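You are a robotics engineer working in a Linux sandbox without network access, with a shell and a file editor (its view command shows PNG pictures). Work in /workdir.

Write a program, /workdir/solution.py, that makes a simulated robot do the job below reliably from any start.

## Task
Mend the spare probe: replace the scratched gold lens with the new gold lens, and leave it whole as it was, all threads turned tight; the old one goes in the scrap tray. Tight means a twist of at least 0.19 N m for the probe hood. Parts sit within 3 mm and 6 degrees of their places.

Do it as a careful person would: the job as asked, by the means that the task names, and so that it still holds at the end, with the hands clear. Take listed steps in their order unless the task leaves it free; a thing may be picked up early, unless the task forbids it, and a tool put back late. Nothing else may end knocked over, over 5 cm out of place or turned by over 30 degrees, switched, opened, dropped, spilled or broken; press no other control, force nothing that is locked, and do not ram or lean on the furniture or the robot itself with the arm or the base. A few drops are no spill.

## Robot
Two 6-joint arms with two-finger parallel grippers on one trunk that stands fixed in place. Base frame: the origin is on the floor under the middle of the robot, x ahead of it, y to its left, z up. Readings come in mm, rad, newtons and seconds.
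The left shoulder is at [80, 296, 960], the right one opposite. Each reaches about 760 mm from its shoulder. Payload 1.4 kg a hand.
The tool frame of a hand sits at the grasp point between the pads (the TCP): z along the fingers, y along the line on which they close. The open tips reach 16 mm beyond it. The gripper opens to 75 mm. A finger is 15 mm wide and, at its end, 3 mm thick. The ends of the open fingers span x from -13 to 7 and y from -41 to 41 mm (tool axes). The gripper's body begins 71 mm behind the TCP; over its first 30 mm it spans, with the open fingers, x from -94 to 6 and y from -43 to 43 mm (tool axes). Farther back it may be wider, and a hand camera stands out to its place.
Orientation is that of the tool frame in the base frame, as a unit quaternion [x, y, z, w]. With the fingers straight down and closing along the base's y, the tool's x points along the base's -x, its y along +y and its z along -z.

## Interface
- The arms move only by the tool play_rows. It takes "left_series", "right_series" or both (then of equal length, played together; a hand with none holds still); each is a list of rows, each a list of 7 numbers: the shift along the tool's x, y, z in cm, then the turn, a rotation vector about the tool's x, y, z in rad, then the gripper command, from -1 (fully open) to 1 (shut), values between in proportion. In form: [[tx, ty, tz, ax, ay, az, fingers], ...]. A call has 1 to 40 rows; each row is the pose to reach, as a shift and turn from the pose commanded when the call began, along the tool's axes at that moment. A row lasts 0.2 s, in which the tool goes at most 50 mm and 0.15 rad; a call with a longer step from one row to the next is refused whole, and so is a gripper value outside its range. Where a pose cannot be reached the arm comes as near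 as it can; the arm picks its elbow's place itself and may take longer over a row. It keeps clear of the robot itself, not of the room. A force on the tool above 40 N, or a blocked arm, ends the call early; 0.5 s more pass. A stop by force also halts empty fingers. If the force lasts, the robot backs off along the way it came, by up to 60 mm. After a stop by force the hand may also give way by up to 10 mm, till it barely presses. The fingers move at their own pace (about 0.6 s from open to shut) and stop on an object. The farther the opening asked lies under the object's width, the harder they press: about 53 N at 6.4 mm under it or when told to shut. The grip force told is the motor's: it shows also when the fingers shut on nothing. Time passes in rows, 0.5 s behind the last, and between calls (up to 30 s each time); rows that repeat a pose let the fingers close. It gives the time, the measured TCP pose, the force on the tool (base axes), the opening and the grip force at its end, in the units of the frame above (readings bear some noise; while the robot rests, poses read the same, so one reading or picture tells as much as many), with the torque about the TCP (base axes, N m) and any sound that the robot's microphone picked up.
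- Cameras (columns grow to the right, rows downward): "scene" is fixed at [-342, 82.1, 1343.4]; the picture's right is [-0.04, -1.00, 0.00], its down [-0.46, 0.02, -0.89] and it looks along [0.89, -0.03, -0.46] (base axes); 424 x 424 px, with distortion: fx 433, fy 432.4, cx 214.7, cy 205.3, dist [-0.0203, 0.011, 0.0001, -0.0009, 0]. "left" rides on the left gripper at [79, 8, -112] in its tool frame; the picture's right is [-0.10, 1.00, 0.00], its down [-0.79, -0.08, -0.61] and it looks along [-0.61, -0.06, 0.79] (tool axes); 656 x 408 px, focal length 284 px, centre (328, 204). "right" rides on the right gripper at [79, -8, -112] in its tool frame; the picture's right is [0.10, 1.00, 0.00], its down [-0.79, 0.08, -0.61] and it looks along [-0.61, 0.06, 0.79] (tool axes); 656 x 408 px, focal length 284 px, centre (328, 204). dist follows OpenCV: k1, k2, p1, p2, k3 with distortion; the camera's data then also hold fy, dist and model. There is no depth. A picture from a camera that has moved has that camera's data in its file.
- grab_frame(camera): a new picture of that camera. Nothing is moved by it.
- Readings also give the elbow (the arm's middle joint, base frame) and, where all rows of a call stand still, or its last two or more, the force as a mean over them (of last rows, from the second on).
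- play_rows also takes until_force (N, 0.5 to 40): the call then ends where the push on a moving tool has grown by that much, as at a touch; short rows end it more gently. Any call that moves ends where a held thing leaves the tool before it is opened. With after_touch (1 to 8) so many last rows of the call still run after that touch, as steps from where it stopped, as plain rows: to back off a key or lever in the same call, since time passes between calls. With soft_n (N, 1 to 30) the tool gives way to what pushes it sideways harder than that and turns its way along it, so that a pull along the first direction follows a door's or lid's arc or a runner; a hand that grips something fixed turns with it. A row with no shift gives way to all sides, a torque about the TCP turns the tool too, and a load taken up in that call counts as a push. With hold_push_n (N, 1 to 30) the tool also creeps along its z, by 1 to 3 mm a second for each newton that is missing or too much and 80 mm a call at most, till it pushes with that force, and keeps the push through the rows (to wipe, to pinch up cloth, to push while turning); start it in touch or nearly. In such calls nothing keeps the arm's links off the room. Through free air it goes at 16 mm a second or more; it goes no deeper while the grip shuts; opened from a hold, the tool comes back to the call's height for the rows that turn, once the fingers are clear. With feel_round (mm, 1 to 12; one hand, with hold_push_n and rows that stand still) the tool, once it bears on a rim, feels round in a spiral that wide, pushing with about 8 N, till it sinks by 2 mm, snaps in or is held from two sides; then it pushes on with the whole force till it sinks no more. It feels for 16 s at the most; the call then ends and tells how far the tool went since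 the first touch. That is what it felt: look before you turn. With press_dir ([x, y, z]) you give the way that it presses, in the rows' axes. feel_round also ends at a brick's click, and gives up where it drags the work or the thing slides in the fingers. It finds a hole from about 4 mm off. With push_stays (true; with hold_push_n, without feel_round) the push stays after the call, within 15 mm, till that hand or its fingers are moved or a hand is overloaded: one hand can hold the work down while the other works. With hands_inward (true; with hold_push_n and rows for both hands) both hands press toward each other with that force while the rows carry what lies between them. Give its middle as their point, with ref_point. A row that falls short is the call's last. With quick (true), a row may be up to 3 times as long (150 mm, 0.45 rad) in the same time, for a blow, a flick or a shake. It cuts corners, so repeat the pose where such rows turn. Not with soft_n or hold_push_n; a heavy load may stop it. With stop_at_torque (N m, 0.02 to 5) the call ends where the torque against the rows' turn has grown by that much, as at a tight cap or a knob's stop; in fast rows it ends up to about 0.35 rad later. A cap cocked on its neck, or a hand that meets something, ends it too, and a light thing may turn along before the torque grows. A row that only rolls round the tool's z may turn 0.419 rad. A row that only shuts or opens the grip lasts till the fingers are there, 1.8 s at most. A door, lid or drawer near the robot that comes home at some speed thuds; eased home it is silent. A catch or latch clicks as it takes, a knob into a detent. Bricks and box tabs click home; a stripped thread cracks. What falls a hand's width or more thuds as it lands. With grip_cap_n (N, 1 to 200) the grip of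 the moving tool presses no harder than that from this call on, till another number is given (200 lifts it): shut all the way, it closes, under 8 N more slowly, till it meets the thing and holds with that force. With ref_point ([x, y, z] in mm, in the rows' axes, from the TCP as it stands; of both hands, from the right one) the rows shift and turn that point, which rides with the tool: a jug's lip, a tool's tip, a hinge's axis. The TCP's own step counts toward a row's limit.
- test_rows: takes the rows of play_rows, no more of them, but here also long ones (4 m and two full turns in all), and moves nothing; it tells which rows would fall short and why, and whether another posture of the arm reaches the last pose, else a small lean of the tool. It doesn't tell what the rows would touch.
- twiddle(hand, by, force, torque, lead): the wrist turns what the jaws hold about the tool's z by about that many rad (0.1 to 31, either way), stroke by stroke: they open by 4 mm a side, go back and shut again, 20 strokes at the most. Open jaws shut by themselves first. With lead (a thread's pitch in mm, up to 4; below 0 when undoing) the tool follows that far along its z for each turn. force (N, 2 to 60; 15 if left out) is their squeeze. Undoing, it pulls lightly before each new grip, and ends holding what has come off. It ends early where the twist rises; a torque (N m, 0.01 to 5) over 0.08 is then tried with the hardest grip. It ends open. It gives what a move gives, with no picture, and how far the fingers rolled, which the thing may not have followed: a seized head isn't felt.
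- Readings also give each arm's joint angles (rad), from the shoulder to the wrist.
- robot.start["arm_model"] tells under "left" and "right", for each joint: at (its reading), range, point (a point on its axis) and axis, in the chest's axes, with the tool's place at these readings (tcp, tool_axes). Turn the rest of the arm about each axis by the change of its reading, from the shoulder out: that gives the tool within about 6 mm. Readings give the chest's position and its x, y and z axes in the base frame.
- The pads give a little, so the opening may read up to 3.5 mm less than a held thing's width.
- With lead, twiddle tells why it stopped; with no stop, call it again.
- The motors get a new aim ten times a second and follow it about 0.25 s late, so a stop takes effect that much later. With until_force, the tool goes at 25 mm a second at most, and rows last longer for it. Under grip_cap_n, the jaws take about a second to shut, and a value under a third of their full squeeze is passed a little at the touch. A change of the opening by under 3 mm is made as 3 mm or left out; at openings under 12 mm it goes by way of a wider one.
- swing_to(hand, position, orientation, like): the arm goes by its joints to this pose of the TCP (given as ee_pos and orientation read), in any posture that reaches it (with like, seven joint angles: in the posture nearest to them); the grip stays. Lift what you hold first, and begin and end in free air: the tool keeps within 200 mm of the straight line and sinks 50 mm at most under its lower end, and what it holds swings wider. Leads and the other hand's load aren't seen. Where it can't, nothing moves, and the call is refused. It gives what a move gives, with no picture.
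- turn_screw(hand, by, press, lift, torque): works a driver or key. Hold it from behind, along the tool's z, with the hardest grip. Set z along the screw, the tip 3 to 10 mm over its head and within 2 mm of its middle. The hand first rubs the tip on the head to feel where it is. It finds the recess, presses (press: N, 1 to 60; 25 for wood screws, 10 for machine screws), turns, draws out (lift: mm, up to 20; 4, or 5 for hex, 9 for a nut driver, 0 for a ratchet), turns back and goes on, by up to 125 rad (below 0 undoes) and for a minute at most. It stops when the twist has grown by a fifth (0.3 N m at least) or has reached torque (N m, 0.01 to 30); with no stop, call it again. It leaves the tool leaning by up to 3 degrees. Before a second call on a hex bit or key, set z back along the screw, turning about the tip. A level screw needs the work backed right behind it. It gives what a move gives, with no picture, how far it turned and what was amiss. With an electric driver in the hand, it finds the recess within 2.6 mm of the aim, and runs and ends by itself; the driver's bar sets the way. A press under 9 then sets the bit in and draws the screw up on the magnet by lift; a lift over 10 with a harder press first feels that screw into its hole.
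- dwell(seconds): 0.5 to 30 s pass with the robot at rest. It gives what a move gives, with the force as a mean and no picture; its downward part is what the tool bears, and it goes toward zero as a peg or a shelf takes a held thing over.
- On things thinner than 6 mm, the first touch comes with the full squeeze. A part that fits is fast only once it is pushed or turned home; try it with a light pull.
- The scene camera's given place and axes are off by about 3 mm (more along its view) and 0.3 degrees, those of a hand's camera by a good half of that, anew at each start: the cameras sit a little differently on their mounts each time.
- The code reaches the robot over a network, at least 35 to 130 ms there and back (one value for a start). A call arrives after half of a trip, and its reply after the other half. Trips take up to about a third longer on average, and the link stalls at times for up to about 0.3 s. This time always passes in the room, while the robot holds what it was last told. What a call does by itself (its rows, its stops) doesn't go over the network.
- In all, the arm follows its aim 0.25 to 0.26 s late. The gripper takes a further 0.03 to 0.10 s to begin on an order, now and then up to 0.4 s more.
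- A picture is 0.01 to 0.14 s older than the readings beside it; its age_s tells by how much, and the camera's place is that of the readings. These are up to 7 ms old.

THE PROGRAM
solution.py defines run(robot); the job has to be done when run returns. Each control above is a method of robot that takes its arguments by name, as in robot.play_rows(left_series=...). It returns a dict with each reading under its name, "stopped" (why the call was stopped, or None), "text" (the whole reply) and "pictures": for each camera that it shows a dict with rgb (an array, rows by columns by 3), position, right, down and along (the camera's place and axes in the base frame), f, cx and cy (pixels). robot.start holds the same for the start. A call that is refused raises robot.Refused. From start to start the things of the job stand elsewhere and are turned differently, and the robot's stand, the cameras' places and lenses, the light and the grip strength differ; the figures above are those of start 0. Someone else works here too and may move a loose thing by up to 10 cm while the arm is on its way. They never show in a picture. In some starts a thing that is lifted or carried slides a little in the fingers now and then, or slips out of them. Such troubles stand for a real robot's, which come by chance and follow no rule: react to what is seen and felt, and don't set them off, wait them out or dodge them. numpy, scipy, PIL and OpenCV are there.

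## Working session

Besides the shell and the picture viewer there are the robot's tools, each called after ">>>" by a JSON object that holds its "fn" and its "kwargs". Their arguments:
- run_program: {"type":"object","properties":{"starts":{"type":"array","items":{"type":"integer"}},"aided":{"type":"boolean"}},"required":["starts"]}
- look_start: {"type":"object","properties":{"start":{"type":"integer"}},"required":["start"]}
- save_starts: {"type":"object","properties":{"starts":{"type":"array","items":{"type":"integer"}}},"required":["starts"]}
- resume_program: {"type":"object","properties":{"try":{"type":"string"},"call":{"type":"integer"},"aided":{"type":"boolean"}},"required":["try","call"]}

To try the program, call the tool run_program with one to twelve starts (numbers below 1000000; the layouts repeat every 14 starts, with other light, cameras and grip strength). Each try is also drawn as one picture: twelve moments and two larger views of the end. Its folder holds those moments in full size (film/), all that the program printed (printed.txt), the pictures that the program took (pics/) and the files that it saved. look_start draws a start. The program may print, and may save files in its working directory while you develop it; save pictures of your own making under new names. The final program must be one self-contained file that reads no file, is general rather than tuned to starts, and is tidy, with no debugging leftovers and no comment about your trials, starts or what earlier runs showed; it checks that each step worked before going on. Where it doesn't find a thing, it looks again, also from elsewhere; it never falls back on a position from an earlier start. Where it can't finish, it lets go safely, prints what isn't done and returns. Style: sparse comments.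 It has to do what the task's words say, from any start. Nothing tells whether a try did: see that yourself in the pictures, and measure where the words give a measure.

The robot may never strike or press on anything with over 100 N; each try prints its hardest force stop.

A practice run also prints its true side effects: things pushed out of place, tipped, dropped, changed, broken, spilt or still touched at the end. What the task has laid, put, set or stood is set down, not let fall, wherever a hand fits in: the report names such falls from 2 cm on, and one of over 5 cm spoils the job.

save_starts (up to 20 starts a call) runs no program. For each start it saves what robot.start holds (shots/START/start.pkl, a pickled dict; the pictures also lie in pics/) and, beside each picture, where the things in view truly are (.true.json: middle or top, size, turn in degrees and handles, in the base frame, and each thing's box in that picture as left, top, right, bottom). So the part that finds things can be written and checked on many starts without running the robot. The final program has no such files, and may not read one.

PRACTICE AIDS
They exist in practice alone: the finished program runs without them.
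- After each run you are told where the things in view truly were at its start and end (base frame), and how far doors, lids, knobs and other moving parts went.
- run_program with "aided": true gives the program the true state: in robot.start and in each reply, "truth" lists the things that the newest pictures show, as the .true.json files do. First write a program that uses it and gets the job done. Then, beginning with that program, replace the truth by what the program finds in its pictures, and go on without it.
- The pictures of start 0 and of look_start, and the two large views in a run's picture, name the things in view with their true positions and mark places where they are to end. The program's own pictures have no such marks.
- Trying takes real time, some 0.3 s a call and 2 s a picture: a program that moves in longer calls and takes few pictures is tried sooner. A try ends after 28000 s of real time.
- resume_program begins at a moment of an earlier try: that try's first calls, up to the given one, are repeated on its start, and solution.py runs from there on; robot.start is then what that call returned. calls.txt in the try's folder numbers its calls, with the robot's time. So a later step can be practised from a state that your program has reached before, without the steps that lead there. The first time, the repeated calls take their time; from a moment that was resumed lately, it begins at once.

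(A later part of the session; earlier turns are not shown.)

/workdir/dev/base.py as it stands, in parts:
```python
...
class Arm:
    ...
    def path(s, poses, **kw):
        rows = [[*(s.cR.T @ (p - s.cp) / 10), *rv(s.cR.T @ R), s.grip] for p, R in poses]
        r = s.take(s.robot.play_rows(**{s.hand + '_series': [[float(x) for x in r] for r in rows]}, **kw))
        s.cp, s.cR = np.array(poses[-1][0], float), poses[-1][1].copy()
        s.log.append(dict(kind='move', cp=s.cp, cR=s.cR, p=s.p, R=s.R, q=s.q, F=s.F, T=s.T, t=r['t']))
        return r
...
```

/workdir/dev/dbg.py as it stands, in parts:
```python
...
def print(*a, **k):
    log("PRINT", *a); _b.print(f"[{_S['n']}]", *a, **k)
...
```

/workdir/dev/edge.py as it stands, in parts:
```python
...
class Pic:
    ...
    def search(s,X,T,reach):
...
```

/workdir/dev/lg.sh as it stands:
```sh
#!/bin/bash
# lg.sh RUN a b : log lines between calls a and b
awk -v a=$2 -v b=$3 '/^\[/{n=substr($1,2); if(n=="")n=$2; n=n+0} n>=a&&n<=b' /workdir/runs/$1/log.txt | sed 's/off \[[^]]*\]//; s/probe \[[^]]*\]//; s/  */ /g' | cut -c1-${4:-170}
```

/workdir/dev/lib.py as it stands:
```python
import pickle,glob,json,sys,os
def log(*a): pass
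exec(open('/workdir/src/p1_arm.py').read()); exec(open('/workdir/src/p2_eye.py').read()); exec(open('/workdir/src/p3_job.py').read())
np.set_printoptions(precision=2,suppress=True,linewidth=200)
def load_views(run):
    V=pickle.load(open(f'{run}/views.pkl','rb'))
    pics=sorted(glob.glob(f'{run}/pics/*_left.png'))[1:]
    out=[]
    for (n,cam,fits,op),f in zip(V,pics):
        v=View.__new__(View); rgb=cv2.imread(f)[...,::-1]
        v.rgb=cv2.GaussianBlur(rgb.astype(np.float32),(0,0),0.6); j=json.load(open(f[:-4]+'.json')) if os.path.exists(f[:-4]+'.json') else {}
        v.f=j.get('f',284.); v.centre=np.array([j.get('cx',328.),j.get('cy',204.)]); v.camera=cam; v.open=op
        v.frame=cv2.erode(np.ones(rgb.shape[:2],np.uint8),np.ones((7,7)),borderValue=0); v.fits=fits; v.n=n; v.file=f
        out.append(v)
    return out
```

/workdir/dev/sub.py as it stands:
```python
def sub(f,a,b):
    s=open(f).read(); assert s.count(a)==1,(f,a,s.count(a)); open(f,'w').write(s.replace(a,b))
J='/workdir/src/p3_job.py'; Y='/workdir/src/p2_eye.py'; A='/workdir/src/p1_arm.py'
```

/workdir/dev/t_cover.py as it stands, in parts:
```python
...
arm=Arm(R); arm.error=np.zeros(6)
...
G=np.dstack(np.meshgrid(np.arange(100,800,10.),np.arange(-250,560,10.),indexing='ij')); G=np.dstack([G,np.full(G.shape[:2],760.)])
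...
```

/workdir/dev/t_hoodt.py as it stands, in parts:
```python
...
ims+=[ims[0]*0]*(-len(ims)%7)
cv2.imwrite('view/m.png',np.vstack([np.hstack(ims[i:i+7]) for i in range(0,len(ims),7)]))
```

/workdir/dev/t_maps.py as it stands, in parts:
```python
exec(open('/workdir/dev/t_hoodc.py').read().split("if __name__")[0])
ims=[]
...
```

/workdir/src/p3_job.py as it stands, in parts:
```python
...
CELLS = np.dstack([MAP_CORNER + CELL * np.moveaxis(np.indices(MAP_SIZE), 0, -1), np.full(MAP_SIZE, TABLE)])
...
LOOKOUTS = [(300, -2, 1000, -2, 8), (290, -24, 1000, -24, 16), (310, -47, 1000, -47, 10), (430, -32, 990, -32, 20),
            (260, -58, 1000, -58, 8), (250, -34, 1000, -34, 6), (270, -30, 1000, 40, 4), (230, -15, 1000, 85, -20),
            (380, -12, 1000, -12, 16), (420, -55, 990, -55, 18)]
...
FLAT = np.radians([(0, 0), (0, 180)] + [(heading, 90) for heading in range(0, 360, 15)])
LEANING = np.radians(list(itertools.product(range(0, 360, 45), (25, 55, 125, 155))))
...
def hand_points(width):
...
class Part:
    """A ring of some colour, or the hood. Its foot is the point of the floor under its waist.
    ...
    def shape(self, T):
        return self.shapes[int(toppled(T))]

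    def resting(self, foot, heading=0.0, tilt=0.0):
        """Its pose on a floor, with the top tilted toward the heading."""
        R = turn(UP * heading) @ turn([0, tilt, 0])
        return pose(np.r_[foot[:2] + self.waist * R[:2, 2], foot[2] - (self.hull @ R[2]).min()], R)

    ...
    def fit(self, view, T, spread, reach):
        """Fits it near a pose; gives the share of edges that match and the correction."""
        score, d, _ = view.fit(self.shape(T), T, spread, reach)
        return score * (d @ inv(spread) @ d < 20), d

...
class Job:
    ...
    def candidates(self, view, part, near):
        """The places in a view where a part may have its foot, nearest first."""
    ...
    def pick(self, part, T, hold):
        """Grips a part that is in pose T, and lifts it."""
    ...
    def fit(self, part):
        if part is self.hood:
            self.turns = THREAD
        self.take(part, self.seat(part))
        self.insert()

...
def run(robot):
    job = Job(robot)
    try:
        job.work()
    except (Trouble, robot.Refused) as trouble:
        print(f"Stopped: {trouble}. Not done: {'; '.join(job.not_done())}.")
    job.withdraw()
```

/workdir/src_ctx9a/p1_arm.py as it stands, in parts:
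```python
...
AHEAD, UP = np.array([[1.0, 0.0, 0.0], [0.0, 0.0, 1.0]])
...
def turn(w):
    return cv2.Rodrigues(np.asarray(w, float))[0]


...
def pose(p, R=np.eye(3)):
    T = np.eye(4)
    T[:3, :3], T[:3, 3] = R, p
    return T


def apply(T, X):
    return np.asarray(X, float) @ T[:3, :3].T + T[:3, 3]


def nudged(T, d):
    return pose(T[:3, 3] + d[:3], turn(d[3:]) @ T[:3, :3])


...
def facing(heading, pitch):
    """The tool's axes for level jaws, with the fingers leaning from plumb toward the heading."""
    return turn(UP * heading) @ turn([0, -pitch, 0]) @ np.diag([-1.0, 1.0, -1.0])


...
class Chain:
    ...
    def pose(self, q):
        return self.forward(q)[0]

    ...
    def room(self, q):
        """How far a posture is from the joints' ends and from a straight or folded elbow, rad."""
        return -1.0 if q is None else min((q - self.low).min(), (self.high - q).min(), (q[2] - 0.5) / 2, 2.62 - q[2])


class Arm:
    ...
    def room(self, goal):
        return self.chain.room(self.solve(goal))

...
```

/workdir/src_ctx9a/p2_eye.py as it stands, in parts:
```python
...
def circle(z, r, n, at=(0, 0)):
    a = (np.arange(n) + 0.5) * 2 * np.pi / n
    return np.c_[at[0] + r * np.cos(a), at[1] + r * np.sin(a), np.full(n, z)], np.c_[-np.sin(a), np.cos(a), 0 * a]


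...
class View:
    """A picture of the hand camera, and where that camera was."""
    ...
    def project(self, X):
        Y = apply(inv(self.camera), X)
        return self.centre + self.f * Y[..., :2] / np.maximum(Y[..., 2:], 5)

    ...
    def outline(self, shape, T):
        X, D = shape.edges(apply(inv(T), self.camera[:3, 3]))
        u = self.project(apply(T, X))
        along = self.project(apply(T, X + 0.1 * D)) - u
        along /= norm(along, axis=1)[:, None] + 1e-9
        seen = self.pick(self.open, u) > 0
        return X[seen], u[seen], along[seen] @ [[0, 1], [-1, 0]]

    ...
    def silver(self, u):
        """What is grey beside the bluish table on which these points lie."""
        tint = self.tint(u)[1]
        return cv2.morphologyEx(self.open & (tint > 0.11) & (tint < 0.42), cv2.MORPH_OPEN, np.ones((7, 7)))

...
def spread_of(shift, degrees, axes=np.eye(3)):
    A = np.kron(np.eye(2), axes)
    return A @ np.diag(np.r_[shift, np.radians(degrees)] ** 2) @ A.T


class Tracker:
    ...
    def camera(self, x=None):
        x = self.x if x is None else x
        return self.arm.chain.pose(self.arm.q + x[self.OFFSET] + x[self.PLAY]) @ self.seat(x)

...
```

```bash
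cd /workdir; cat > dev/t_idset.py <<'E'
exec(open('/workdir/dev/lib.py').read())
import re
N={"hood": "probe hood", "red ring": "red stop ring", "blue ring": "blue lens", "scratched lens": "scratched gold lens", "new lens": "gold lens"}
def nums(s): return np.array([float(x) for x in re.findall(r'-?\d+\.?\d*',s)])
def cases(run):
    L=open(f'{run}/log.txt').read().split('\n'); V=None
    truth={}; T0=None; probe=None; looks=[]; n=0; last=None
    for l in L:
        if m:=re.match(r'\[ *(\d+) ',l): n=int(m[1])
        if m:=re.search(r'probe (\[[^]]*\])',l): probe=nums(m[1])
        if m:=re.search(r'T ([a-z ]+): (\[[^]]*\]).*tilt (\d+) yaw (-?[\d.]+)',l):
            truth[m[1]]=(nums(m[2]),int(m[3]),float(m[4]))
            if T0 is None and m[1]=='probe hood': T0=nums(m[2])
        if '>> locate' in l or '] votes' in l: looks=[]
        if m:=re.search(r'\] cands ([a-z ]+)(.*)',l):
            c=[nums(x) for x in re.findall(r'\[[^]]*\]',m[2])]
            if c: looks.append((n,c[0]))
        if m:=re.search(r'\] identified ([a-z ]+) (\[[^]]*\]) (.*)',l):
            foot=nums(m[2]); name=m[1]; V=V or {v.n:v for v in load_views(run)}
            s=[(V[k],c) for k,c in looks if k in V and norm(c-foot)<45 and norm(V[k].camera[:3,3]-foot)<340][-3:]
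            looks=[]
            if s and foot[2]<760 and N[name] in truth:
                c,tilt,yaw=truth[N[name]]
                for v,_ in s: v.rgb=v.rgb.astype(np.float16); v.fits=None
                yield dict(run=run[14:],n=n,part=name,foot=foot,sights=[(v.__dict__,f) for v,f in s],c=c+np.r_[probe-T0[:2],0],tilt=tilt,yaw=yaw,got=m[3]!='None')
if __name__=='__main__':
    data=[]
    for r in sorted(glob.glob('/workdir/runs/0*')):
        if os.path.exists(r+'/views.pkl') and r[14:17]>='038' and '] identified' in open(r+'/log.txt').read():
            k=collections.Counter()
            for d in cases(r):
                key=(d['part'],norm(d['c'][:2]-d['foot'][:2])<45 and tuple(np.round(d['c']/15))); k[key]+=1
                if k[key]<=(2 if key[1] else 5): data.append(d)
    pickle.dump(data,open('/tmp/idset.pkl','wb'))
    print(collections.Counter((d['part']=='hood',bool(norm(d['c'][:2]-d['foot'][:2])<45),d['got']) for d in data))
E
time python3 dev/t_idset.py; nproc; free -g | head -2
```

```text
Counter({(False, True, True): 81, (True, True, True): 52, (True, False, False): 37, (True, True, False): 8, (False, False, True): 7, (True, False, True): 4, (False, True, False): 3})
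2
               total        used        free      shared  buff/cache   available
Mem:               3           0           2           0           1           3
real	1m6.778s
user	0m59.580s
sys	0m3.507s
```

```bash
cd /workdir; mkdir -p /tmp/ids; python3 - <<'E'
import pickle,numpy as np
D=pickle.load(open('/tmp/idset.pkl','rb'))
D.sort(key=lambda d:d['part']!='hood')
for i,d in enumerate(D): pickle.dump(d,open(f'/tmp/ids/{i:03d}.pkl','wb'))
print(len(D))
E
rm /tmp/idset.pkl
cat > dev/t_stage1.py <<'E'
exec(open('/workdir/dev/lib.py').read())
cv2.setNumThreads(1)
def load(f):
    d=pickle.load(open(f,'rb')); S=[]
    for vd,foot in d['sights']:
        v=View.__new__(View); v.__dict__.update(vd); v.rgb=v.rgb.astype(np.float32); S.append((v,foot))
    d['sights']=S; d['p']=Part(d['part'],{'hood':None,'red ring':'red','blue ring':'blue'}.get(d['part'],'gold'))
    return d
if __name__=='__main__':
  for f in sorted(glob.glob('/tmp/ids/???.pkl'))[int(sys.argv[1])::2]:
    d=load(f); part=d['p']; out=[]
    for ways,slack in ((FLAT,1.5),(LEANING,12)):
        for heading,tilt in ways:
            spread = spread_of([part.radius / 3] * 2 + [3], [1, slack, 12], turn(UP * heading)); fits=[]
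            for view,foot in d['sights']:
                T=part.resting(foot,heading,tilt); score,dd=part.fit(view,T,spread,0.7*part.radius); T=nudged(T,dd)
                fits.append((score,len(view.outline(part.shape(T),T)[0]),T))
            out.append((slack,heading,tilt,fits))
    pickle.dump(out,open(f[:-4]+'.s1','wb'))
E
export OMP_NUM_THREADS=1 OPENBLAS_NUM_THREADS=1; (nohup python3 dev/t_stage1.py 0 > /tmp/s0.log 2>&1 &); (nohup python3 dev/t_stage1.py 1 > /tmp/s1.log 2>&1 &); sleep 45; ls /tmp/ids/*.s1 | wc -l; cat /tmp/s0.log
dev/lg.sh 052_start359 478 760 150 | grep "DROP\|T red\|T scrap\|votes\|identified\|PRINT\|way\|>> stand\|lowered\|>> take\|>> set" | head -60
```

```text
192
6
 T red stop ring: [547.0, 282.0, 770.0] z[759.0, 780.0] tilt 1 yaw -42.0
[ 482 866.0] DROP red ring [ 8.8 6.9 158.2]
[ 483 868.1] PRINT Mishap: DEV drop red ring.
 T red stop ring: [508.0, 172.0, 750.0] z[740.0, 761.0] tilt 180 yaw -130.0
[ 508 910.6] votes [518.2 171.3 740. ] 8 of 8
[ 516 930.8] identified red ring [518.2 171.3 740. ] (array([521.3, 170.1, 737.1]), array([ 0., -0., -1.]))
[ 524 954.5] >> stand_up red ring
[ 524 954.5] PRINT Mishap: the hand cannot get at the red ring.
[ 549 998.5] votes [521.7 171.2 740. ] 6 of 6
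[ 562 1026.6] identified red ring [521.7 171.2 740. ] (array([521.6, 169.8, 736.8]), array([ 0., -0., -1.]))
[ 573 1054.6] >> stand_up red ring
[ 573 1054.6] PRINT Mishap: the hand cannot get at the red ring.
[ 598 1098.5] votes [521.8 169.4 740. ] 6 of 6
[ 611 1127.3] identified red ring [521.8 169.4 740. ] (array([521.1, 170. , 737.9]), array([ 0., -0., -1.]))
[ 622 1154.9] >> stand_up red ring
[ 622 1154.9] PRINT Mishap: the hand cannot get at the red ring.
[ 647 1198.5] votes [521.9 169.9 740. ] 6 of 6
[ 660 1227.2] identified red ring [521.9 169.9 740. ] (array([520.9, 171.1, 741.3]), array([ 0., -0., -1.]))
[ 671 1253.4] >> stand_up red ring
[ 671 1253.4] way relay -3.79 12.0 [504. 268. 740.] -166.0
 T red stop ring: [500.0, 175.0, 767.0] z[756.0, 778.0] tilt 178 yaw -127.0 
 T scrap tray: [530.0, 125.0, 768.0] z[755.0, 781.0] tilt 1 yaw 44.0
[ 696 1298.5] >> set_down [504. 268. 740.]
 T red stop ring: [491.0, 272.0, 784.0] z[772.0, 795.0] tilt 178 yaw -169.0 
 T scrap tray: [477.0, 216.0, 797.0] z[749.0, 845.0] tilt 48 yaw -9.0
[ 715 1332.1] lowered [ 2. 2.7 20.6]
[ 715 1332.1] PRINT Mishap: the red ring does not come to rest at the table's height.
[ 715 1332.1] >> set_down [504. 268. 740.]
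 T red stop ring: [488.0, 274.0, 789.0] z[778.0, 800.0] tilt 179 yaw -173.0 
 T scrap tray: [475.0, 218.0, 800.0] z[754.0, 846.0] tilt 46 yaw -6.0
[ 730 1356.2] lowered [ 1. 2.2 21.3]
 T red stop ring: [508.0, 322.0, 750.0] z[740.0, 761.0] tilt 0 yaw 114.0 
 T scrap tray: [465.0, 233.0, 757.0] z[740.0, 775.0] tilt 5 yaw -7.0
[ 734 1360.2] PRINT Mishap: the red ring is not as it was put.
[ 759 1403.8] votes [523.2 322.2 740. ] 7 of 7
```

```bash
cd /workdir; dev/lg.sh 052_start362 440 760 150 | grep "DROP\|T blue\|votes\|identified\|PRINT\|way\|>> stand\|lowered\|>> take\|>> set\|refit\|pitch" | head -60
```

```text
[ 441 787.5] refit new lens 0.91 col 0.61 [476.5 44.5 759.6] (array([474.7, 42.6, 759.7]), array([0., 0., 1.]))
[ 445 792.5] refit new lens 0.9 col 0.61 [474.7 42.6 759.7] (array([476. , 42.9, 759. ]), array([0., 0., 1.]))
[ 475 837.3] lowered [ 0.6 -0.3 -1.1]
[ 479 841.3] >> take blue ring [411. 119.8 823.7]
[ 479 841.3] pitch blue ring 9.81 16.0
[ 479 841.3] pitch blue ring 9.81 16.0
[ 484 849.5] refit blue ring 0.12 col 0.0 [325.3 207.4 758.1] None
[ 484 849.5] PRINT Mishap: the blue ring is not where it was.
 T blue lens: [237.0, 161.0, 750.0] z[740.0, 761.0] tilt 0 yaw -52.0
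[ 509 892.9] votes [243.5 160.7 740. ] 3 of 3
[ 516 908.5] identified blue ring [243.5 160.7 740. ] (array([241.7, 159. , 759.5]), array([0., 0., 1.]))
[ 523 930.5] >> take blue ring [411. 119.8 823.7]
[ 523 930.5] pitch blue ring 5.32 16.0
[ 523 930.5] pitch blue ring 5.32 16.0
[ 526 937.0] refit blue ring 0.88 col 0.71 [241.7 159. 759.5] (array([240.8, 156.7, 759.4]), array([0., 0., 1.]))
[ 530 941.0] refit blue ring 0.85 col 0.73 [240.8 156.7 759.4] (array([240.6, 156.2, 759.6]), array([0., 0., 1.]))
[ 537 947.7] refit blue ring 0.79 col 0.73 [240.6 156.2 759.6] (array([240.2, 156.3, 759.5]), array([0., 0., 1.]))
[ 537 947.7] PRINT Mishap: the hand does not get down to the blue ring.
[ 562 992.4] votes [242.7 158. 740. ] 4 of 5
[ 569 1007.8] identified blue ring [242.7 158. 740. ] (array([241.5, 158.8, 760. ]), array([0., 0., 1.]))
[ 576 1028.9] >> take blue ring [410.8 119.8 823.7]
[ 576 1028.9] pitch blue ring 3.78 20.0
[ 576 1028.9] pitch blue ring 3.78 20.0
[ 579 1035.4] refit blue ring 0.87 col 0.74 [241.5 158.8 760. ] (array([241.4, 156.3, 760.1]), array([0., 0., 1.]))
[ 584 1041.5] refit blue ring 0.85 col 0.65 [241.4 156.3 760.1] (array([240.8, 156.2, 760.1]), array([0., 0., 1.]))
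[ 591 1048.8] refit blue ring 0.92 col 0.64 [240.8 156.2 760.1] (array([241. , 156.1, 760.1]), array([0., 0., 1.]))
[ 591 1048.8] PRINT Mishap: the hand does not get down to the blue ring.
[ 616 1093.0] votes [242.1 158.6 740. ] 4 of 5
[ 623 1108.7] identified blue ring [242.1 158.6 740. ] (array([241.4, 158.5, 760.6]), array([0., 0., 1.]))
[ 630 1129.6] >> take blue ring [410.9 119.7 823.7]
[ 630 1129.6] pitch blue ring 1.87 16.0
[ 630 1129.6] pitch blue ring 1.87 16.0
[ 633 1135.9] refit blue ring 0.88 col 0.69 [241.4 158.5 760.6] (array([242. , 155.8, 760.2]), array([0., 0., 1.]))
[ 638 1141.6] refit blue ring 0.82 col 0.72 [242. 155.8 760.2] (array([240.8, 155.2, 760. ]), array([0., 0., 1.]))
[ 643 1145.5] refit blue ring 0.89 col 0.73 [240.8 155.2 760. ] (array([240.8, 155.3, 759.9]), array([0., 0., 1.]))
[ 643 1145.5] PRINT Mishap: the hand does not get down to the blue ring.
[ 668 1189.5] votes [241.1 158. 740. ] 4 of 4
[ 675 1205.2] identified blue ring [241.1 158. 740. ] (array([241.4, 158.3, 760. ]), array([0., 0., 1.]))
[ 682 1226.6] >> take blue ring [410.8 119.8 823.7]
[ 682 1226.6] pitch blue ring 5.96 40.0
[ 682 1226.6] pitch blue ring 5.96 40.0
[ 685 1232.7] refit blue ring 0.89 col 0.8 [241.4 158.3 760. ] (array([239.6, 156.3, 759.7]), array([0., 0., 1.]))
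 T blue lens: [234.0, 162.0, 754.0] z[732.0, 776.0] tilt 43 yaw -62.0
[ 693 1244.2] refit blue ring 0.28 col 0.63 [239.6 156.3 759.7] None
[ 693 1244.2] PRINT Mishap: the blue ring is not where it was.
 T blue lens: [217.0, 168.0, 750.0] z[740.0, 761.0] tilt 0 yaw -53.0
[ 718 1288.8] votes [228. 171.8 740. ] 4 of 5
[ 725 1304.8] identified blue ring [228. 171.8 740. ] (array([220.4, 165.4, 760. ]), array([0., 0., 1.]))
[ 732 1326.1] >> take blue ring [410.6 119.8 823.7]
[ 732 1326.1] pitch blue ring 2.74 44.0
[ 732 1326.1] pitch blue ring 2.74 44.0
[ 735 1332.6] refit blue ring 0.85 col 0.82 [220.4 165.4 760. ] (array([218.2, 164.7, 759.7]), array([0., 0., 1.]))
[ 740 1338.3] refit blue ring 0.83 col 0.82 [218.2 164.7 759.7] (array([217.8, 164.4, 759.7]), array([0., 0., 1.]))
[ 753 1355.5] refit blue ring 0.74 col 0.8 [217.8 164.4 759.7] (array([217.4, 163.7, 759.3]), array([0., 0., 1.]))
```

```bash
cd /workdir; dev/lg.sh 052_start362 520 540 260 | grep "STOP\|look"; python3 - <<'E'
import pickle,numpy as np,glob,collections
np.set_printoptions(precision=2,suppress=True,linewidth=200)
P=pickle.load(open('runs/052_start362/plays.pkl','rb'))
for p in P:
    if 524<=p['n']<=537 or 683<=p['n']<=693 or 733<=p['n']<=753: print(p['n'],p['who'][:2],p['tool'].round(1),p['q'],np.round((p['aims'][-1]-p['q'])*1000),p['F'])
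W=collections.defaultdict(list)
for r in sorted(glob.glob('runs/05[12]*/plays.pkl')):
    for p in pickle.load(open(r,'rb')):
        if p['who'][:2]==['jaws','clamp'] and p['who'][2]=='pick':
            W[p['width']>37].append(p['width'])
            if 29.9<p['width']<37 or p['width']>44.5: print(r,p['n'],p['width'])
for k,w in W.items(): print(k,len(w),np.percentile(w,[0,2,10,50,90,98,100]))
E
```

```text
[ 521 923.2] look 101 ['0.91'] 
[ 523 930.5] look 102 ['0.90'] 
[ 526 937.0] look 103 [] 
[ 527 938.6] STOP play_rows None | t: 938.6 left_ee_pos: [242.4, 165.5, 797.7] left_orientation: [0.927, 0.349, -0.131, 0.041] left_ft_force: [0.9, -0.4, 2.3] left_ft_torque: [-0.03, 0.08, 0.0] left_gripper_width: 55.8 left_grasp_force: 0.1 left_joint angles: 
[ 529 941.0] STOP play_rows None | t: 941.0 left_ee_pos: [242.0, 165.0, 793.0] left_orientation: [0.927, 0.349, -0.133, 0.039] left_ft_force: [0.1, 1.7, 1.8] left_ft_torque: [-0.02, 0.05, -0.02] left_gripper_width: 55.8 left_grasp_force: 0.0 left_joint angles:
[ 530 941.0] look 104 [] 
[ 532 943.7] STOP play_rows None | t: 943.7 left_ee_pos: [241.9, 165.2, 788.5] left_orientation: [0.926, 0.35, -0.136, 0.036] left_ft_force: [-2.1, 0.6, 1.7] left_ft_torque: [0.05, 0.04, 0.03] left_gripper_width: 55.8 left_grasp_force: 0.1 left_joint angles: [
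[ 533 944.7] STOP play_rows None | t: 944.7 left_ee_pos: [242.7, 164.6, 788.0] left_orientation: [0.926, 0.349, -0.136, 0.037] left_ft_force: [-1.0, 0.9, 1.1] left_ft_torque: [0.06, 0.01, 0.04] left_gripper_width: 55.8 left_grasp_force: 0.0 left_joint angles: 
[ 534 945.7] STOP play_rows None | t: 945.7 left_ee_pos: [242.8, 164.6, 788.0] left_orientation: [0.926, 0.349, -0.136, 0.037] left_ft_force: [-1.2, 1.4, 1.6] left_ft_torque: [-0.02, 0.01, 0.0] left_gripper_width: 55.8 left_grasp_force: 0.0 left_joint angles: 
[ 535 946.7] STOP play_rows None | t: 946.7 left_ee_pos: [242.9, 164.5, 788.0] left_orientation: [0.926, 0.349, -0.136, 0.037] left_ft_force: [-1.5, 0.9, 1.1] left_ft_torque: [0.01, 0.05, 0.07] left_gripper_width: 55.8 left_grasp_force: 0.1 left_joint angles: 
[ 536 947.7] STOP play_rows None | t: 947.7 left_ee_pos: [242.9, 164.5, 788.0] left_orientation: [0.926, 0.349, -0.136, 0.037] left_ft_force: [-1.5, 1.3, 1.8] left_ft_torque: [0.03, 0.04, -0.02] left_gripper_width: 55.8 left_grasp_force: 0.0 left_joint angles:
[ 537 947.7] look 105 [] 
524 ['jaws', 'pick'] [416.  159.2 911.9] [ 0.27  0.4   1.62  1.06  1.1  -1.42] [ -5. -26. -16.   3. -19. -13.] [-0.3, -0.7, -1.0]
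525 ['follow', '_fo'] [245.3 162.1 809.7] [ 0.62  0.11  2.43  0.68  1.31 -1.81] [  5. -18.  16. -25.  21. -16.] [2.8, -0.7, -1.1]
527 ['creep', 'settle'] [244.2 161.8 798.8] [ 0.63  0.14  2.46  0.62  1.31 -1.81] [  6.  29.  10. -18.  16.  15.] [0.9, -0.4, 2.3]
528 ['creep', 'settle'] [243.8 161.4 794.1] [ 0.63  0.16  2.46  0.61  1.31 -1.81] [ -6.  -1.  -8.  -3. -11. -12.] [-0.4, 0.7, 0.9]
529 ['follow', '_fo'] [243.8 161.4 794. ] [ 0.63  0.16  2.46  0.61  1.31 -1.81] [   5.   73.   27. -102.    3.   -6.] [0.1, 1.7, 1.8]
531 ['creep', 'glide'] [243.8 161.6 789.5] [ 0.63  0.18  2.45  0.6   1.3  -1.81] [ -3.  -2.  -8.  -4. -12. -17.] [-1.3, 1.3, 0.6]
532 ['creep', 'glide'] [243.8 161.6 789.5] [ 0.63  0.18  2.45  0.6   1.3  -1.81] [ -5.  19.  -8. -18. -16. -26.] [-2.1, 0.6, 1.7]
533 ['creep', 'glide'] [244.6 160.9 789. ] [ 0.63  0.19  2.45  0.59  1.3  -1.81] [ -6.  17.  -8. -11.  -6.  -9.] [-1.0, 0.9, 1.1]
534 ['creep', 'glide'] [244.6 160.9 789. ] [ 0.63  0.19  2.45  0.59  1.3  -1.81] [ -5.  11.  12. -26.  -5.  -5.] [-1.2, 1.4, 1.6]
535 ['creep', 'glide'] [244.7 160.8 789. ] [ 0.63  0.19  2.45  0.59  1.3  -1.81] [ -5.  11.  12. -26.  -5.  -5.] [-1.5, 0.9, 1.1]
536 ['creep', 'glide'] [244.7 160.8 789. ] [ 0.63  0.19  2.45  0.59  1.3  -1.81] [ -5.  11.  12. -26.  -5.  -5.] [-1.5, 1.3, 1.8]
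683 ['jaws', 'pick'] [410.7 157.7 910.6] [ 0.27  0.39  1.65  1.05  1.08 -1.43] [ -4.  16. -36.  18. -17. -15.] [-3.4, 0.1, -1.5]
684 ['follow', '_fo'] [233.5 167.2 805.4] [ 0.31  0.19  2.46  0.7   0.89 -1.83] [  5. -28.   3. -19. -14. -25.] [2.7, 0.3, -0.8]
686 ['creep', 'settle'] [239.3 166.5 797.9] [ 0.3   0.22  2.47  0.64  0.89 -1.83] [  1.  18.  -6.  -9.  25. -19.] [0.9, -0.3, 1.7]
687 ['creep', 'settle'] [237.7 164.9 793.6] [ 0.3   0.24  2.47  0.62  0.88 -1.81] [  0.  11.  -3. -16. -15.   7.] [-0.3, 1.3, 0.9]
688 ['creep', 'settle'] [242.1 164.9 795. ] [ 0.3   0.22  2.48  0.61  0.88 -1.82] [  2. -21.  -5. -15.  28. -17.] [2.9, -0.4, -1.7]
689 ['creep', 'settle'] [241.2 165.1 793.3] [ 0.31  0.22  2.48  0.6   0.89 -1.81] [ 10.  -5.  -3. -16.  29.  11.] [1.2, 0.7, 1.5]
690 ['creep', 'settle'] [239.4 167.3 791.9] [ 0.31  0.23  2.48  0.6   0.9  -1.82] [  0.  15. -33.  27.  23. -21.] [-2.0, -0.1, 0.6]
691 ['creep', 'settle'] [243.5 165.4 793.7] [ 0.31  0.23  2.48  0.6   0.9  -1.81] [  2.  -2. -35.   9. -13.   5.] [-0.8, 0.3, -0.2]
692 ['follow', '_fo'] [230.4 168.6 769.6] [ 0.31  0.32  2.51  0.52  0.89 -1.82] [  9.   6.  -8. -15.  14. -13.] [0.1, 0.1, 1.7]
733 ['jaws', 'pick'] [415.4 160.3 909.6] [ 0.26  0.4   1.63  1.06  1.09 -1.44] [  1.  13. -37.  -0. -13.  -9.] [-2.8, 1.0, -0.9]
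734 ['follow', '_fo'] [215.6 178.4 802.7] [ 0.24  0.19  2.52  0.73  0.85 -1.96] [ -3. -16.  -8. -14. -14. -26.] [2.4, 0.0, 0.0]
736 ['creep', 'settle'] [220.3 174.7 794.2] [ 0.25  0.22  2.52  0.67  0.85 -1.96] [  8.  15. -14.  -9. -15.   6.] [0.0, 1.1, 1.8]
737 ['creep', 'settle'] [221.6 175.2 793.9] [ 0.25  0.22  2.53  0.66  0.85 -1.95] [  3.  -3.  -7. -16. -17.  11.] [0.1, 0.2, 0.2]
738 ['creep', 'settle'] [223.2 173.9 793.3] [ 0.25  0.22  2.53  0.65  0.84 -1.94] [ -1.  16.  -7. -12. -18.   3.] [-0.6, 0.3, 1.7]
739 ['follow', '_fo'] [220.3 174.6 792.3] [ 0.25  0.23  2.53  0.65  0.84 -1.94] [ 13. 104.   2. -93.  20. -31.] [0.3, 0.1, 1.5]
741 ['creep', 'glide'] [219.9 174.4 786.8] [ 0.25  0.25  2.53  0.63  0.84 -1.95] [ -3.   6. -10. -10. -21. -18.] [-1.2, 0.0, 1.8]
742 ['creep', 'glide'] [223.9 172.4 782.9] [ 0.25  0.27  2.54  0.59  0.84 -1.95] [ -3.   4.  -7.   2. -20.  -9.] [0.0, 0.5, 2.0]
743 ['creep', 'glide'] [222.1 173.1 779.7] [ 0.25  0.28  2.54  0.59  0.84 -1.95] [ -1.   4.  -8.  -5.  25. -15.] [0.8, 0.1, 1.5]
744 ['creep', 'glide'] [221.6 173.8 776.6] [ 0.25  0.3   2.54  0.58  0.84 -1.96] [ 2.  3. -6. -8.  4.  3.] [-0.8, -0.2, 1.3]
745 ['creep', 'glide'] [224.  172.8 772.9] [ 0.25  0.32  2.54  0.55  0.84 -1.96] [-3.  4. -6. -1. -8.  0.] [-0.1, 0.1, 1.4]
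746 ['creep', 'glide'] [221.8 173.6 769.9] [ 0.25  0.33  2.54  0.55  0.84 -1.96] [ 0.  4. -7. -9.  6.  1.] [-1.0, -0.4, 1.6]
747 ['creep', 'glide'] [225.5 172.5 767.1] [ 0.25  0.35  2.54  0.53  0.84 -1.96] [-2.  9. -7.  2. -6. -5.] [0.7, 0.4, 1.6]
748 ['creep', 'glide'] [225.5 172.5 767.1] [ 0.25  0.35  2.54  0.53  0.84 -1.96] [-1. 21. -7. 13.  7. -9.] [-1.2, -0.1, 1.1]
749 ['creep', 'glide'] [225.4 172.5 767. ] [ 0.25  0.35  2.54  0.53  0.84 -1.96] [-1. 17. -7. 12.  3. -5.] [0.0, -0.3, 1.5]
750 ['creep', 'glide'] [225.5 172.4 767. ] [ 0.25  0.35  2.54  0.52  0.84 -1.96] [-2. 16. -7. 14.  3. -5.] [-0.4, -0.5, 1.5]
751 ['creep', 'glide'] [224.2 172.8 765.9] [ 0.25  0.35  2.54  0.53  0.84 -1.96] [-1. 22. -6. 12.  5. -9.] [-1.6, -0.6, 1.0]
752 ['creep', 'glide'] [222.6 173.5 764.2] [ 0.25  0.36  2.54  0.53  0.84 -1.97] [ 1.  1. -7. 11.  3.  6.] [-2.2, -0.6, 1.9]
runs/052_start356/plays.pkl 186 64.3
runs/052_start359/plays.pkl 694 31.4
True 64 [42.2  42.2  42.2  42.6  43.5  43.57 64.3 ]
False 151 [28.6 28.8 28.9 29.1 29.3 29.4 31.4]
```

```bash
cd /workdir; cat > dev/t_tour.py <<'E'
exec(open('/workdir/dev/t_hoodc.py').read().split("if __name__")[0])
run,a,b=sys.argv[1],int(sys.argv[2]),int(sys.argv[3]); ims=[]
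for j,v,h,z in cases('/workdir/runs/'+run):
    if not a<=v.n<=b: continue
    im=np.ascontiguousarray(np.clip(v.rgb[...,::-1]*1.4,0,255).astype(np.uint8))
    m=v.silver(v.project(CELLS[j.table>0])); cv2.drawContours(im,cv2.findContours(m,cv2.RETR_LIST,cv2.CHAIN_APPROX_NONE)[0],-1,(255,0,255),1)
    cv2.circle(im,tuple(int(x) for x in v.project(np.r_[h,z])),30,(0,255,255),1)
    for f in j.candidates(v,j.hood,np.r_[h,z]): cv2.circle(im,tuple(int(x) for x in v.project(f+40*UP)),5,(0,255,0),2)
    cv2.putText(im,str(v.n),(2,20),0,.7,(0,255,255),2); ims.append(cv2.resize(im,None,fx=.6,fy=.6,interpolation=cv2.INTER_AREA))
ims+=[ims[0]*0]*(-len(ims)%4)
cv2.imwrite('view/m.png',np.vstack([np.hstack(ims[i:i+4]) for i in range(0,len(ims),4)]))
E
python3 dev/t_tour.py 052_start360 128 153; ls /tmp/ids/*.s1 | wc -l
```

```text
12<string>:34: RuntimeWarning: overflow encountered in multiply
```

View /workdir/view/m.png

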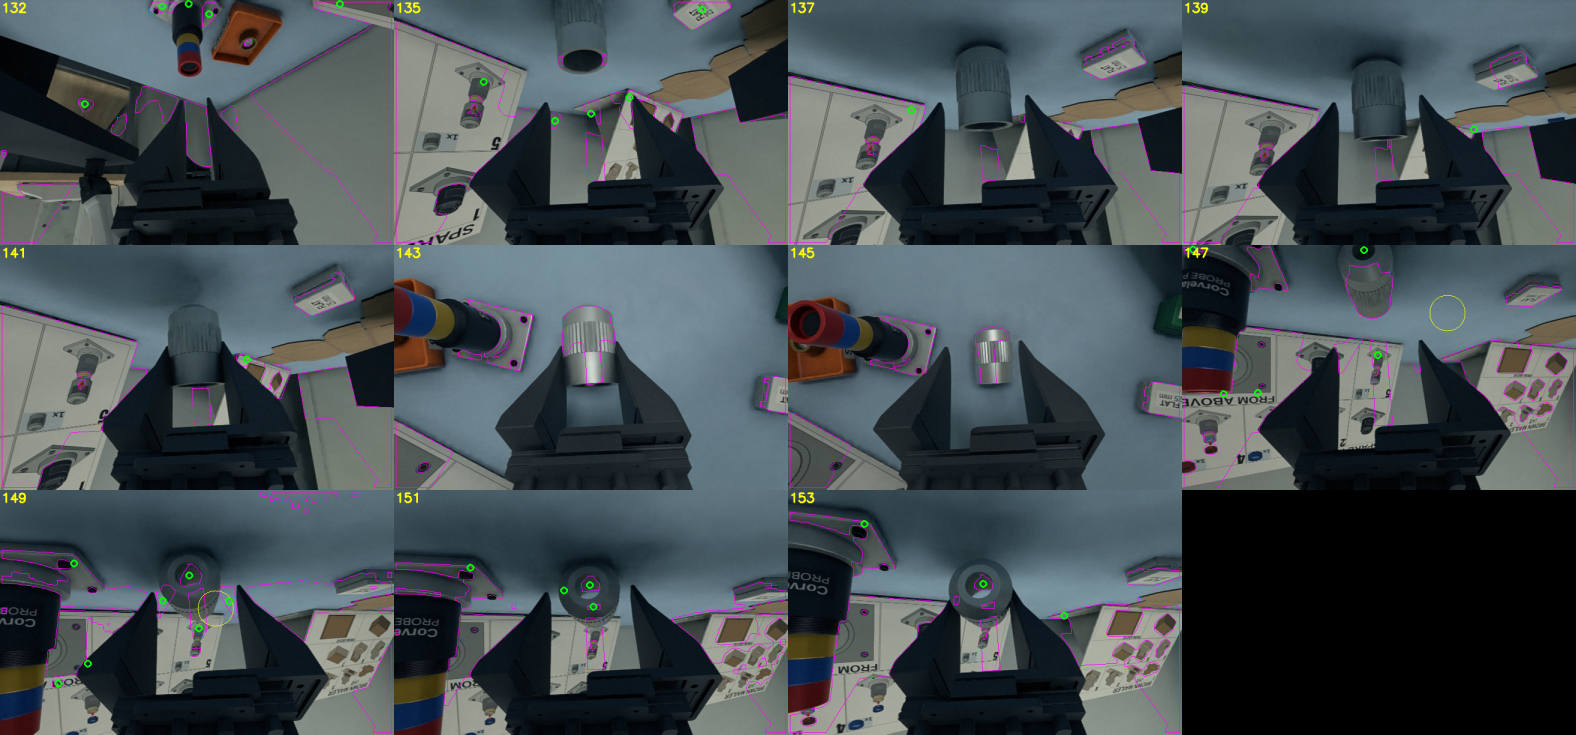

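```bash
cd /workdir; pkill -f t_stage1; python3 - <<'E'
exec(open('dev/sub.py').read())
sub('dev/lib.py',"pics=sorted(glob.glob(f'{run}/pics/*_left.png'))[1:]","pics=sorted(glob.glob(f'{run}/pics/*_left.png'),key=lambda f:int(os.path.basename(f).split('_')[0]))[1:]")
sub('dev/t_stage1.py',"    d=load(f); part=d['p']; out=[]","    if os.path.exists(f[:-4]+'.s1'): continue\n    d=load(f); part=d['p']; out=[]")
E
ls runs/*/pics/1???_left.png | cut -d/ -f2 | sort -u
python3 - <<'E'
exec(open('/workdir/dev/t_idset.py').read().split("if __name__")[0])
big={f.split('/')[3] for f in glob.glob('/workdir/runs/*/pics/1???_left.png')}
new={(d['run'],d['n']):d for r in big for d in cases('/workdir/runs/'+r)}
for f in sorted(glob.glob('/tmp/ids/???.pkl')):
    d=pickle.load(open(f,'rb'))
    if d['run'] in big:
        pickle.dump(new[d['run'],d['n']],open(f,'wb')); print(f,end=' ')
        if os.path.exists(f[:-4]+'.s1'): os.remove(f[:-4]+'.s1')
E
python3 dev/t_tour.py 052_start360 128 153
export OMP_NUM_THREADS=1 OPENBLAS_NUM_THREADS=1; (nohup python3 dev/t_stage1.py 0 > /tmp/s0.log 2>&1 &); (nohup python3 dev/t_stage1.py 1 > /tmp/s1.log 2>&1 &)
```

```text
042_start265
048_start300
052_start354
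052_start359
052_start360
052_start362
/tmp/ids/038.pkl /tmp/ids/091.pkl /tmp/ids/092.pkl /tmp/ids/093.pkl /tmp/ids/094.pkl /tmp/ids/095.pkl /tmp/ids/096.pkl /tmp/ids/097.pkl /tmp/ids/098.pkl /tmp/ids/151.pkl /tmp/ids/152.pkl /tmp/ids/153.pkl /tmp/ids/154.pkl /tmp/ids/155.pkl /tmp/ids/156.pkl /tmp/ids/157.pkl /tmp/ids/169.pkl /tmp/ids/170.pkl /tmp/ids/171.pkl /tmp/ids/172.pkl /tmp/ids/179.pkl /tmp/ids/180.pkl /tmp/ids/181.pkl /tmp/ids/182.pkl /tmp/ids/183.pkl /tmp/ids/184.pkl /tmp/ids/188.pkl /tmp/ids/189.pkl /tmp/ids/190.pkl /tmp/ids/191.pkl 
```

View /workdir/view/m.png

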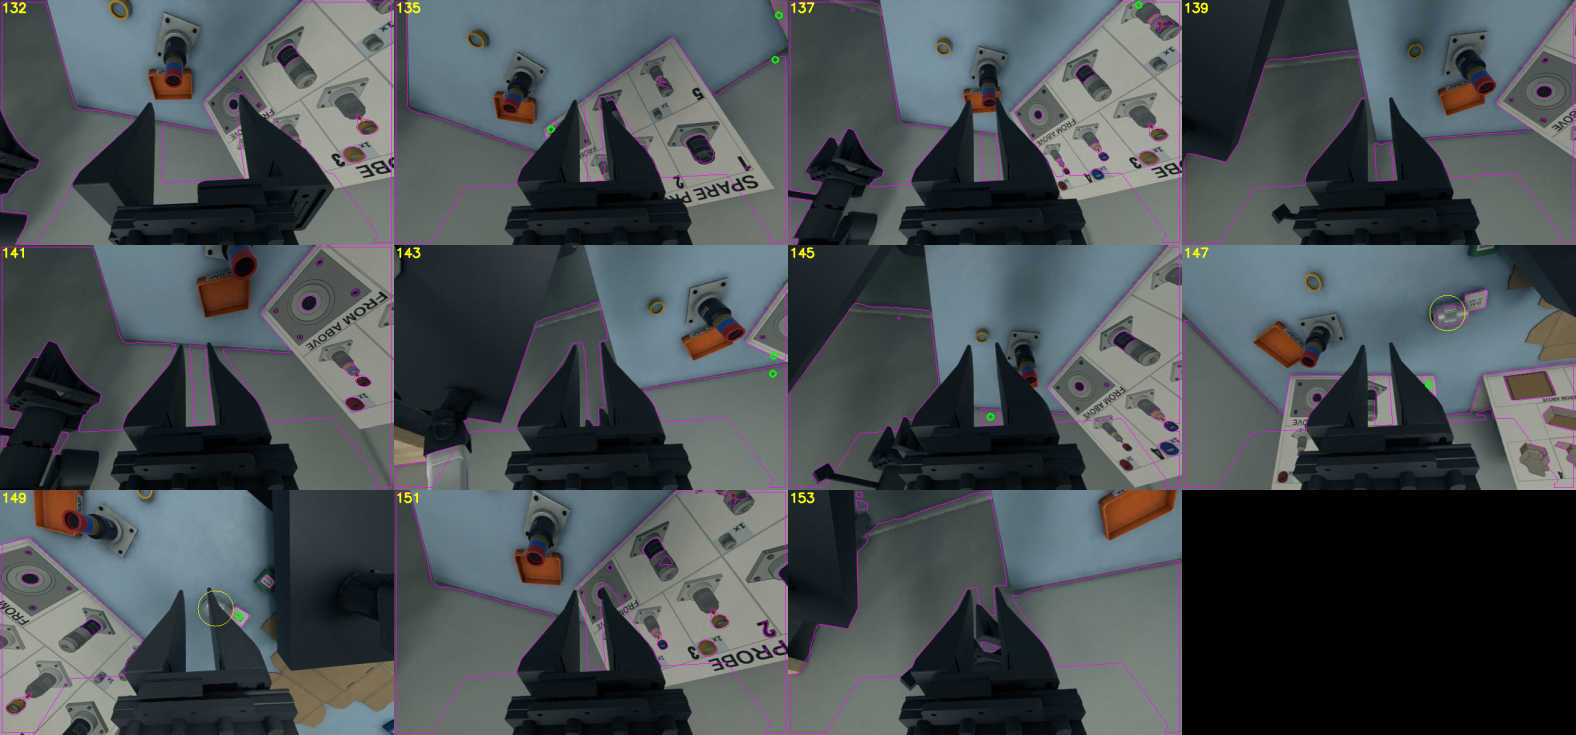

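```bash
cd /workdir; cat > dev/t_cover2.py <<'E'
exec(open('/workdir/dev/t_cover.py').read().split("if __name__")[0])
def lk(r,b,z,h,p): return pose(np.r_[arm.chain.point[0,:2]+r*turn(UP*np.radians(b))[:2,0],z],facing(*np.radians([h,p])))
def seen2(goal):
    class A: q=arm.q; reading=goal; width=20
    C=goal@mount
    v=View(dict(pic,position=C[:3,3],right=C[:3,0],down=C[:3,1],along=C[:3,2]),A)
    m=cv2.erode(v.open,np.ones((35,35)),borderValue=0)
    return (v.pick(m,v.project(G))>0)&(norm(G-C[:3,3],axis=2)<520)
S=[seen2(lk(*l)) for l in LOOKOUTS]; base=sum(s.astype(int) for s in S)
sh=arm.chain.point[0,:2]; d=norm(G[...,:2]-sh,axis=2)
want=(d>150)&(d<640)&(G[...,0]>190)&(G[...,0]+G[...,1]>310)&(G[...,0]+G[...,1]<780)&(G[...,1]<460)&(G[...,0]-G[...,1]<700)
cands=[]
for l in itertools.product((200,230,270,310,350),(-45,-30,-15,0,15),(1000,),(-140,-120,-100,-70,-30,0,40,70,100),(-30,-20,-8,4)):
    g=lk(*l); X=apply(g,hand_points(20))
    if X[:,0].min()>175 and arm.room(g)>0.12: cands.append((l,seen2(g)))
cov=base.copy(); print(len(cands))
for k in range(3):
    l,s=max(cands,key=lambda c:(c[1]*want*np.clip(3-cov,0,3)**2).sum()); cov=cov+s; print(l,'room',round(arm.room(lk(*l)),2),apply(lk(*l),hand_points(20)).min(0),[(want&(cov==i)).sum() for i in range(4)])
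    if k==1: c2=cov.copy()
print([(l,round(arm.room(lk(*l)),2),round(apply(lk(*l),hand_points(20))[:,0].min())) for l in LOOKOUTS])
for i in range(G.shape[0]-8,6,-4): print(f'{G[i,0,0]:4.0f}',*[''.join(str(min(9,c[i,j])) if want[i,j] else ' ' for j in range(G.shape[1]-8,-1,-2)) for c in (base,c2)])
E
python3 dev/t_cover2.py
```

```text
177
(350, -15, 1000, -120, -20) room 0.2 [277.98  54.86 979.92] [np.int64(0), np.int64(39), np.int64(410), np.int64(225)]
(350, -30, 1000, 70, -8) room 0.13 [302.02  38.79 981.5 ] [np.int64(0), np.int64(9), np.int64(176), np.int64(358)]
(350, -30, 1000, -140, -30) room 0.29 [197.48 -23.19 979.28] [np.int64(0), np.int64(0), np.int64(50), np.int64(204)]
[((300, -2, 1000, -2, 8), np.float64(0.25), 236), ((290, -24, 1000, -24, 16), np.float64(0.41), 191), ((310, -47, 1000, -47, 10), np.float64(0.29), 172), ((430, -32, 990, -32, 20), np.float64(0.35), 292), ((260, -58, 1000, -58, 8), np.float64(0.27), 117), ((250, -34, 1000, -34, 6), np.float64(0.23), 159), ((270, -30, 1000, 40, 4), np.float64(0.16), 185), ((230, -15, 1000, 85, -20), np.float64(0.14), 222), ((380, -12, 1000, -12, 16), np.float64(0.35), 293), ((420, -55, 990, -55, 18), np.float64(0.35), 205)]
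 720                                                                            
 680                                                                            
 640                   11223                                 33445              
 600                 55456543332                           77678765554          
 560               567766676555443                       789988898777664        
 520             55678877777755444422                  66799999999977655522     
 480           55677788778667786554322               66788899999889997654322    
 440         44444467887776778776553               55555577998988889876553      
 400       12223444577766666667754               23334555578877777767754        
 360     22222222445567776555443               33333333545678887665443          
 320   11111111122333346765555               12222222244444457876555            
 280   111111111112333332344                 233333333333444443444              
 240   1111111111222122222                   2333333333443233332                
 200   11111     1111111                     22333     3332222                  
```

```bash
cd /workdir; ls; ls dev | head -100; pgrep -af t_stage1; ls /tmp/ids | wc -l; ls /tmp/ids/*.s1 | wc -l; wc -l src/*.py
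```

```text
dev
mont.py
pics
runs
shots
solution.py
src
src_ctx2
src_ctx3
src_ctx4
src_ctx5
src_ctx6a
src_ctx6b
src_ctx7a
src_ctx7b
src_ctx8a
src_ctx9a
start0
view
an1.py
an2.py
an3.py
an4.py
ba.py
base.py
build.sh
collect.py
dbg.py
drop.py
dropnear.py
e1.py
edge.py
ev.sh
final_v1.py
final_v2.py
final_views.py
geo.pkl
geo.py
holds.sh
hooddrop.py
kin.py
leaf.py
lg.sh
lib.py
mont.py
perch.py
quick.py
r300.py
r310.py
resume.py
slip.py
sub.py
sweep.py
t_col.py
t_cover.py
t_cover2.py
t_edges.py
t_find.py
t_hoodc.py
t_hoodc2.py
t_hoodc3.py
t_hoodt.py
t_id.py
t_id2.py
t_id3.py
t_idset.py
t_lean.py
t_maps.py
t_reach.py
t_stage1.py
t_table.py
t_tips.py
t_tips2.py
t_top.py
t_tour.py
trunk.py
ws.py
212
20
  258 src/p1_arm.py
  385 src/p2_eye.py
  910 src/p3_job.py
 1553 total
```

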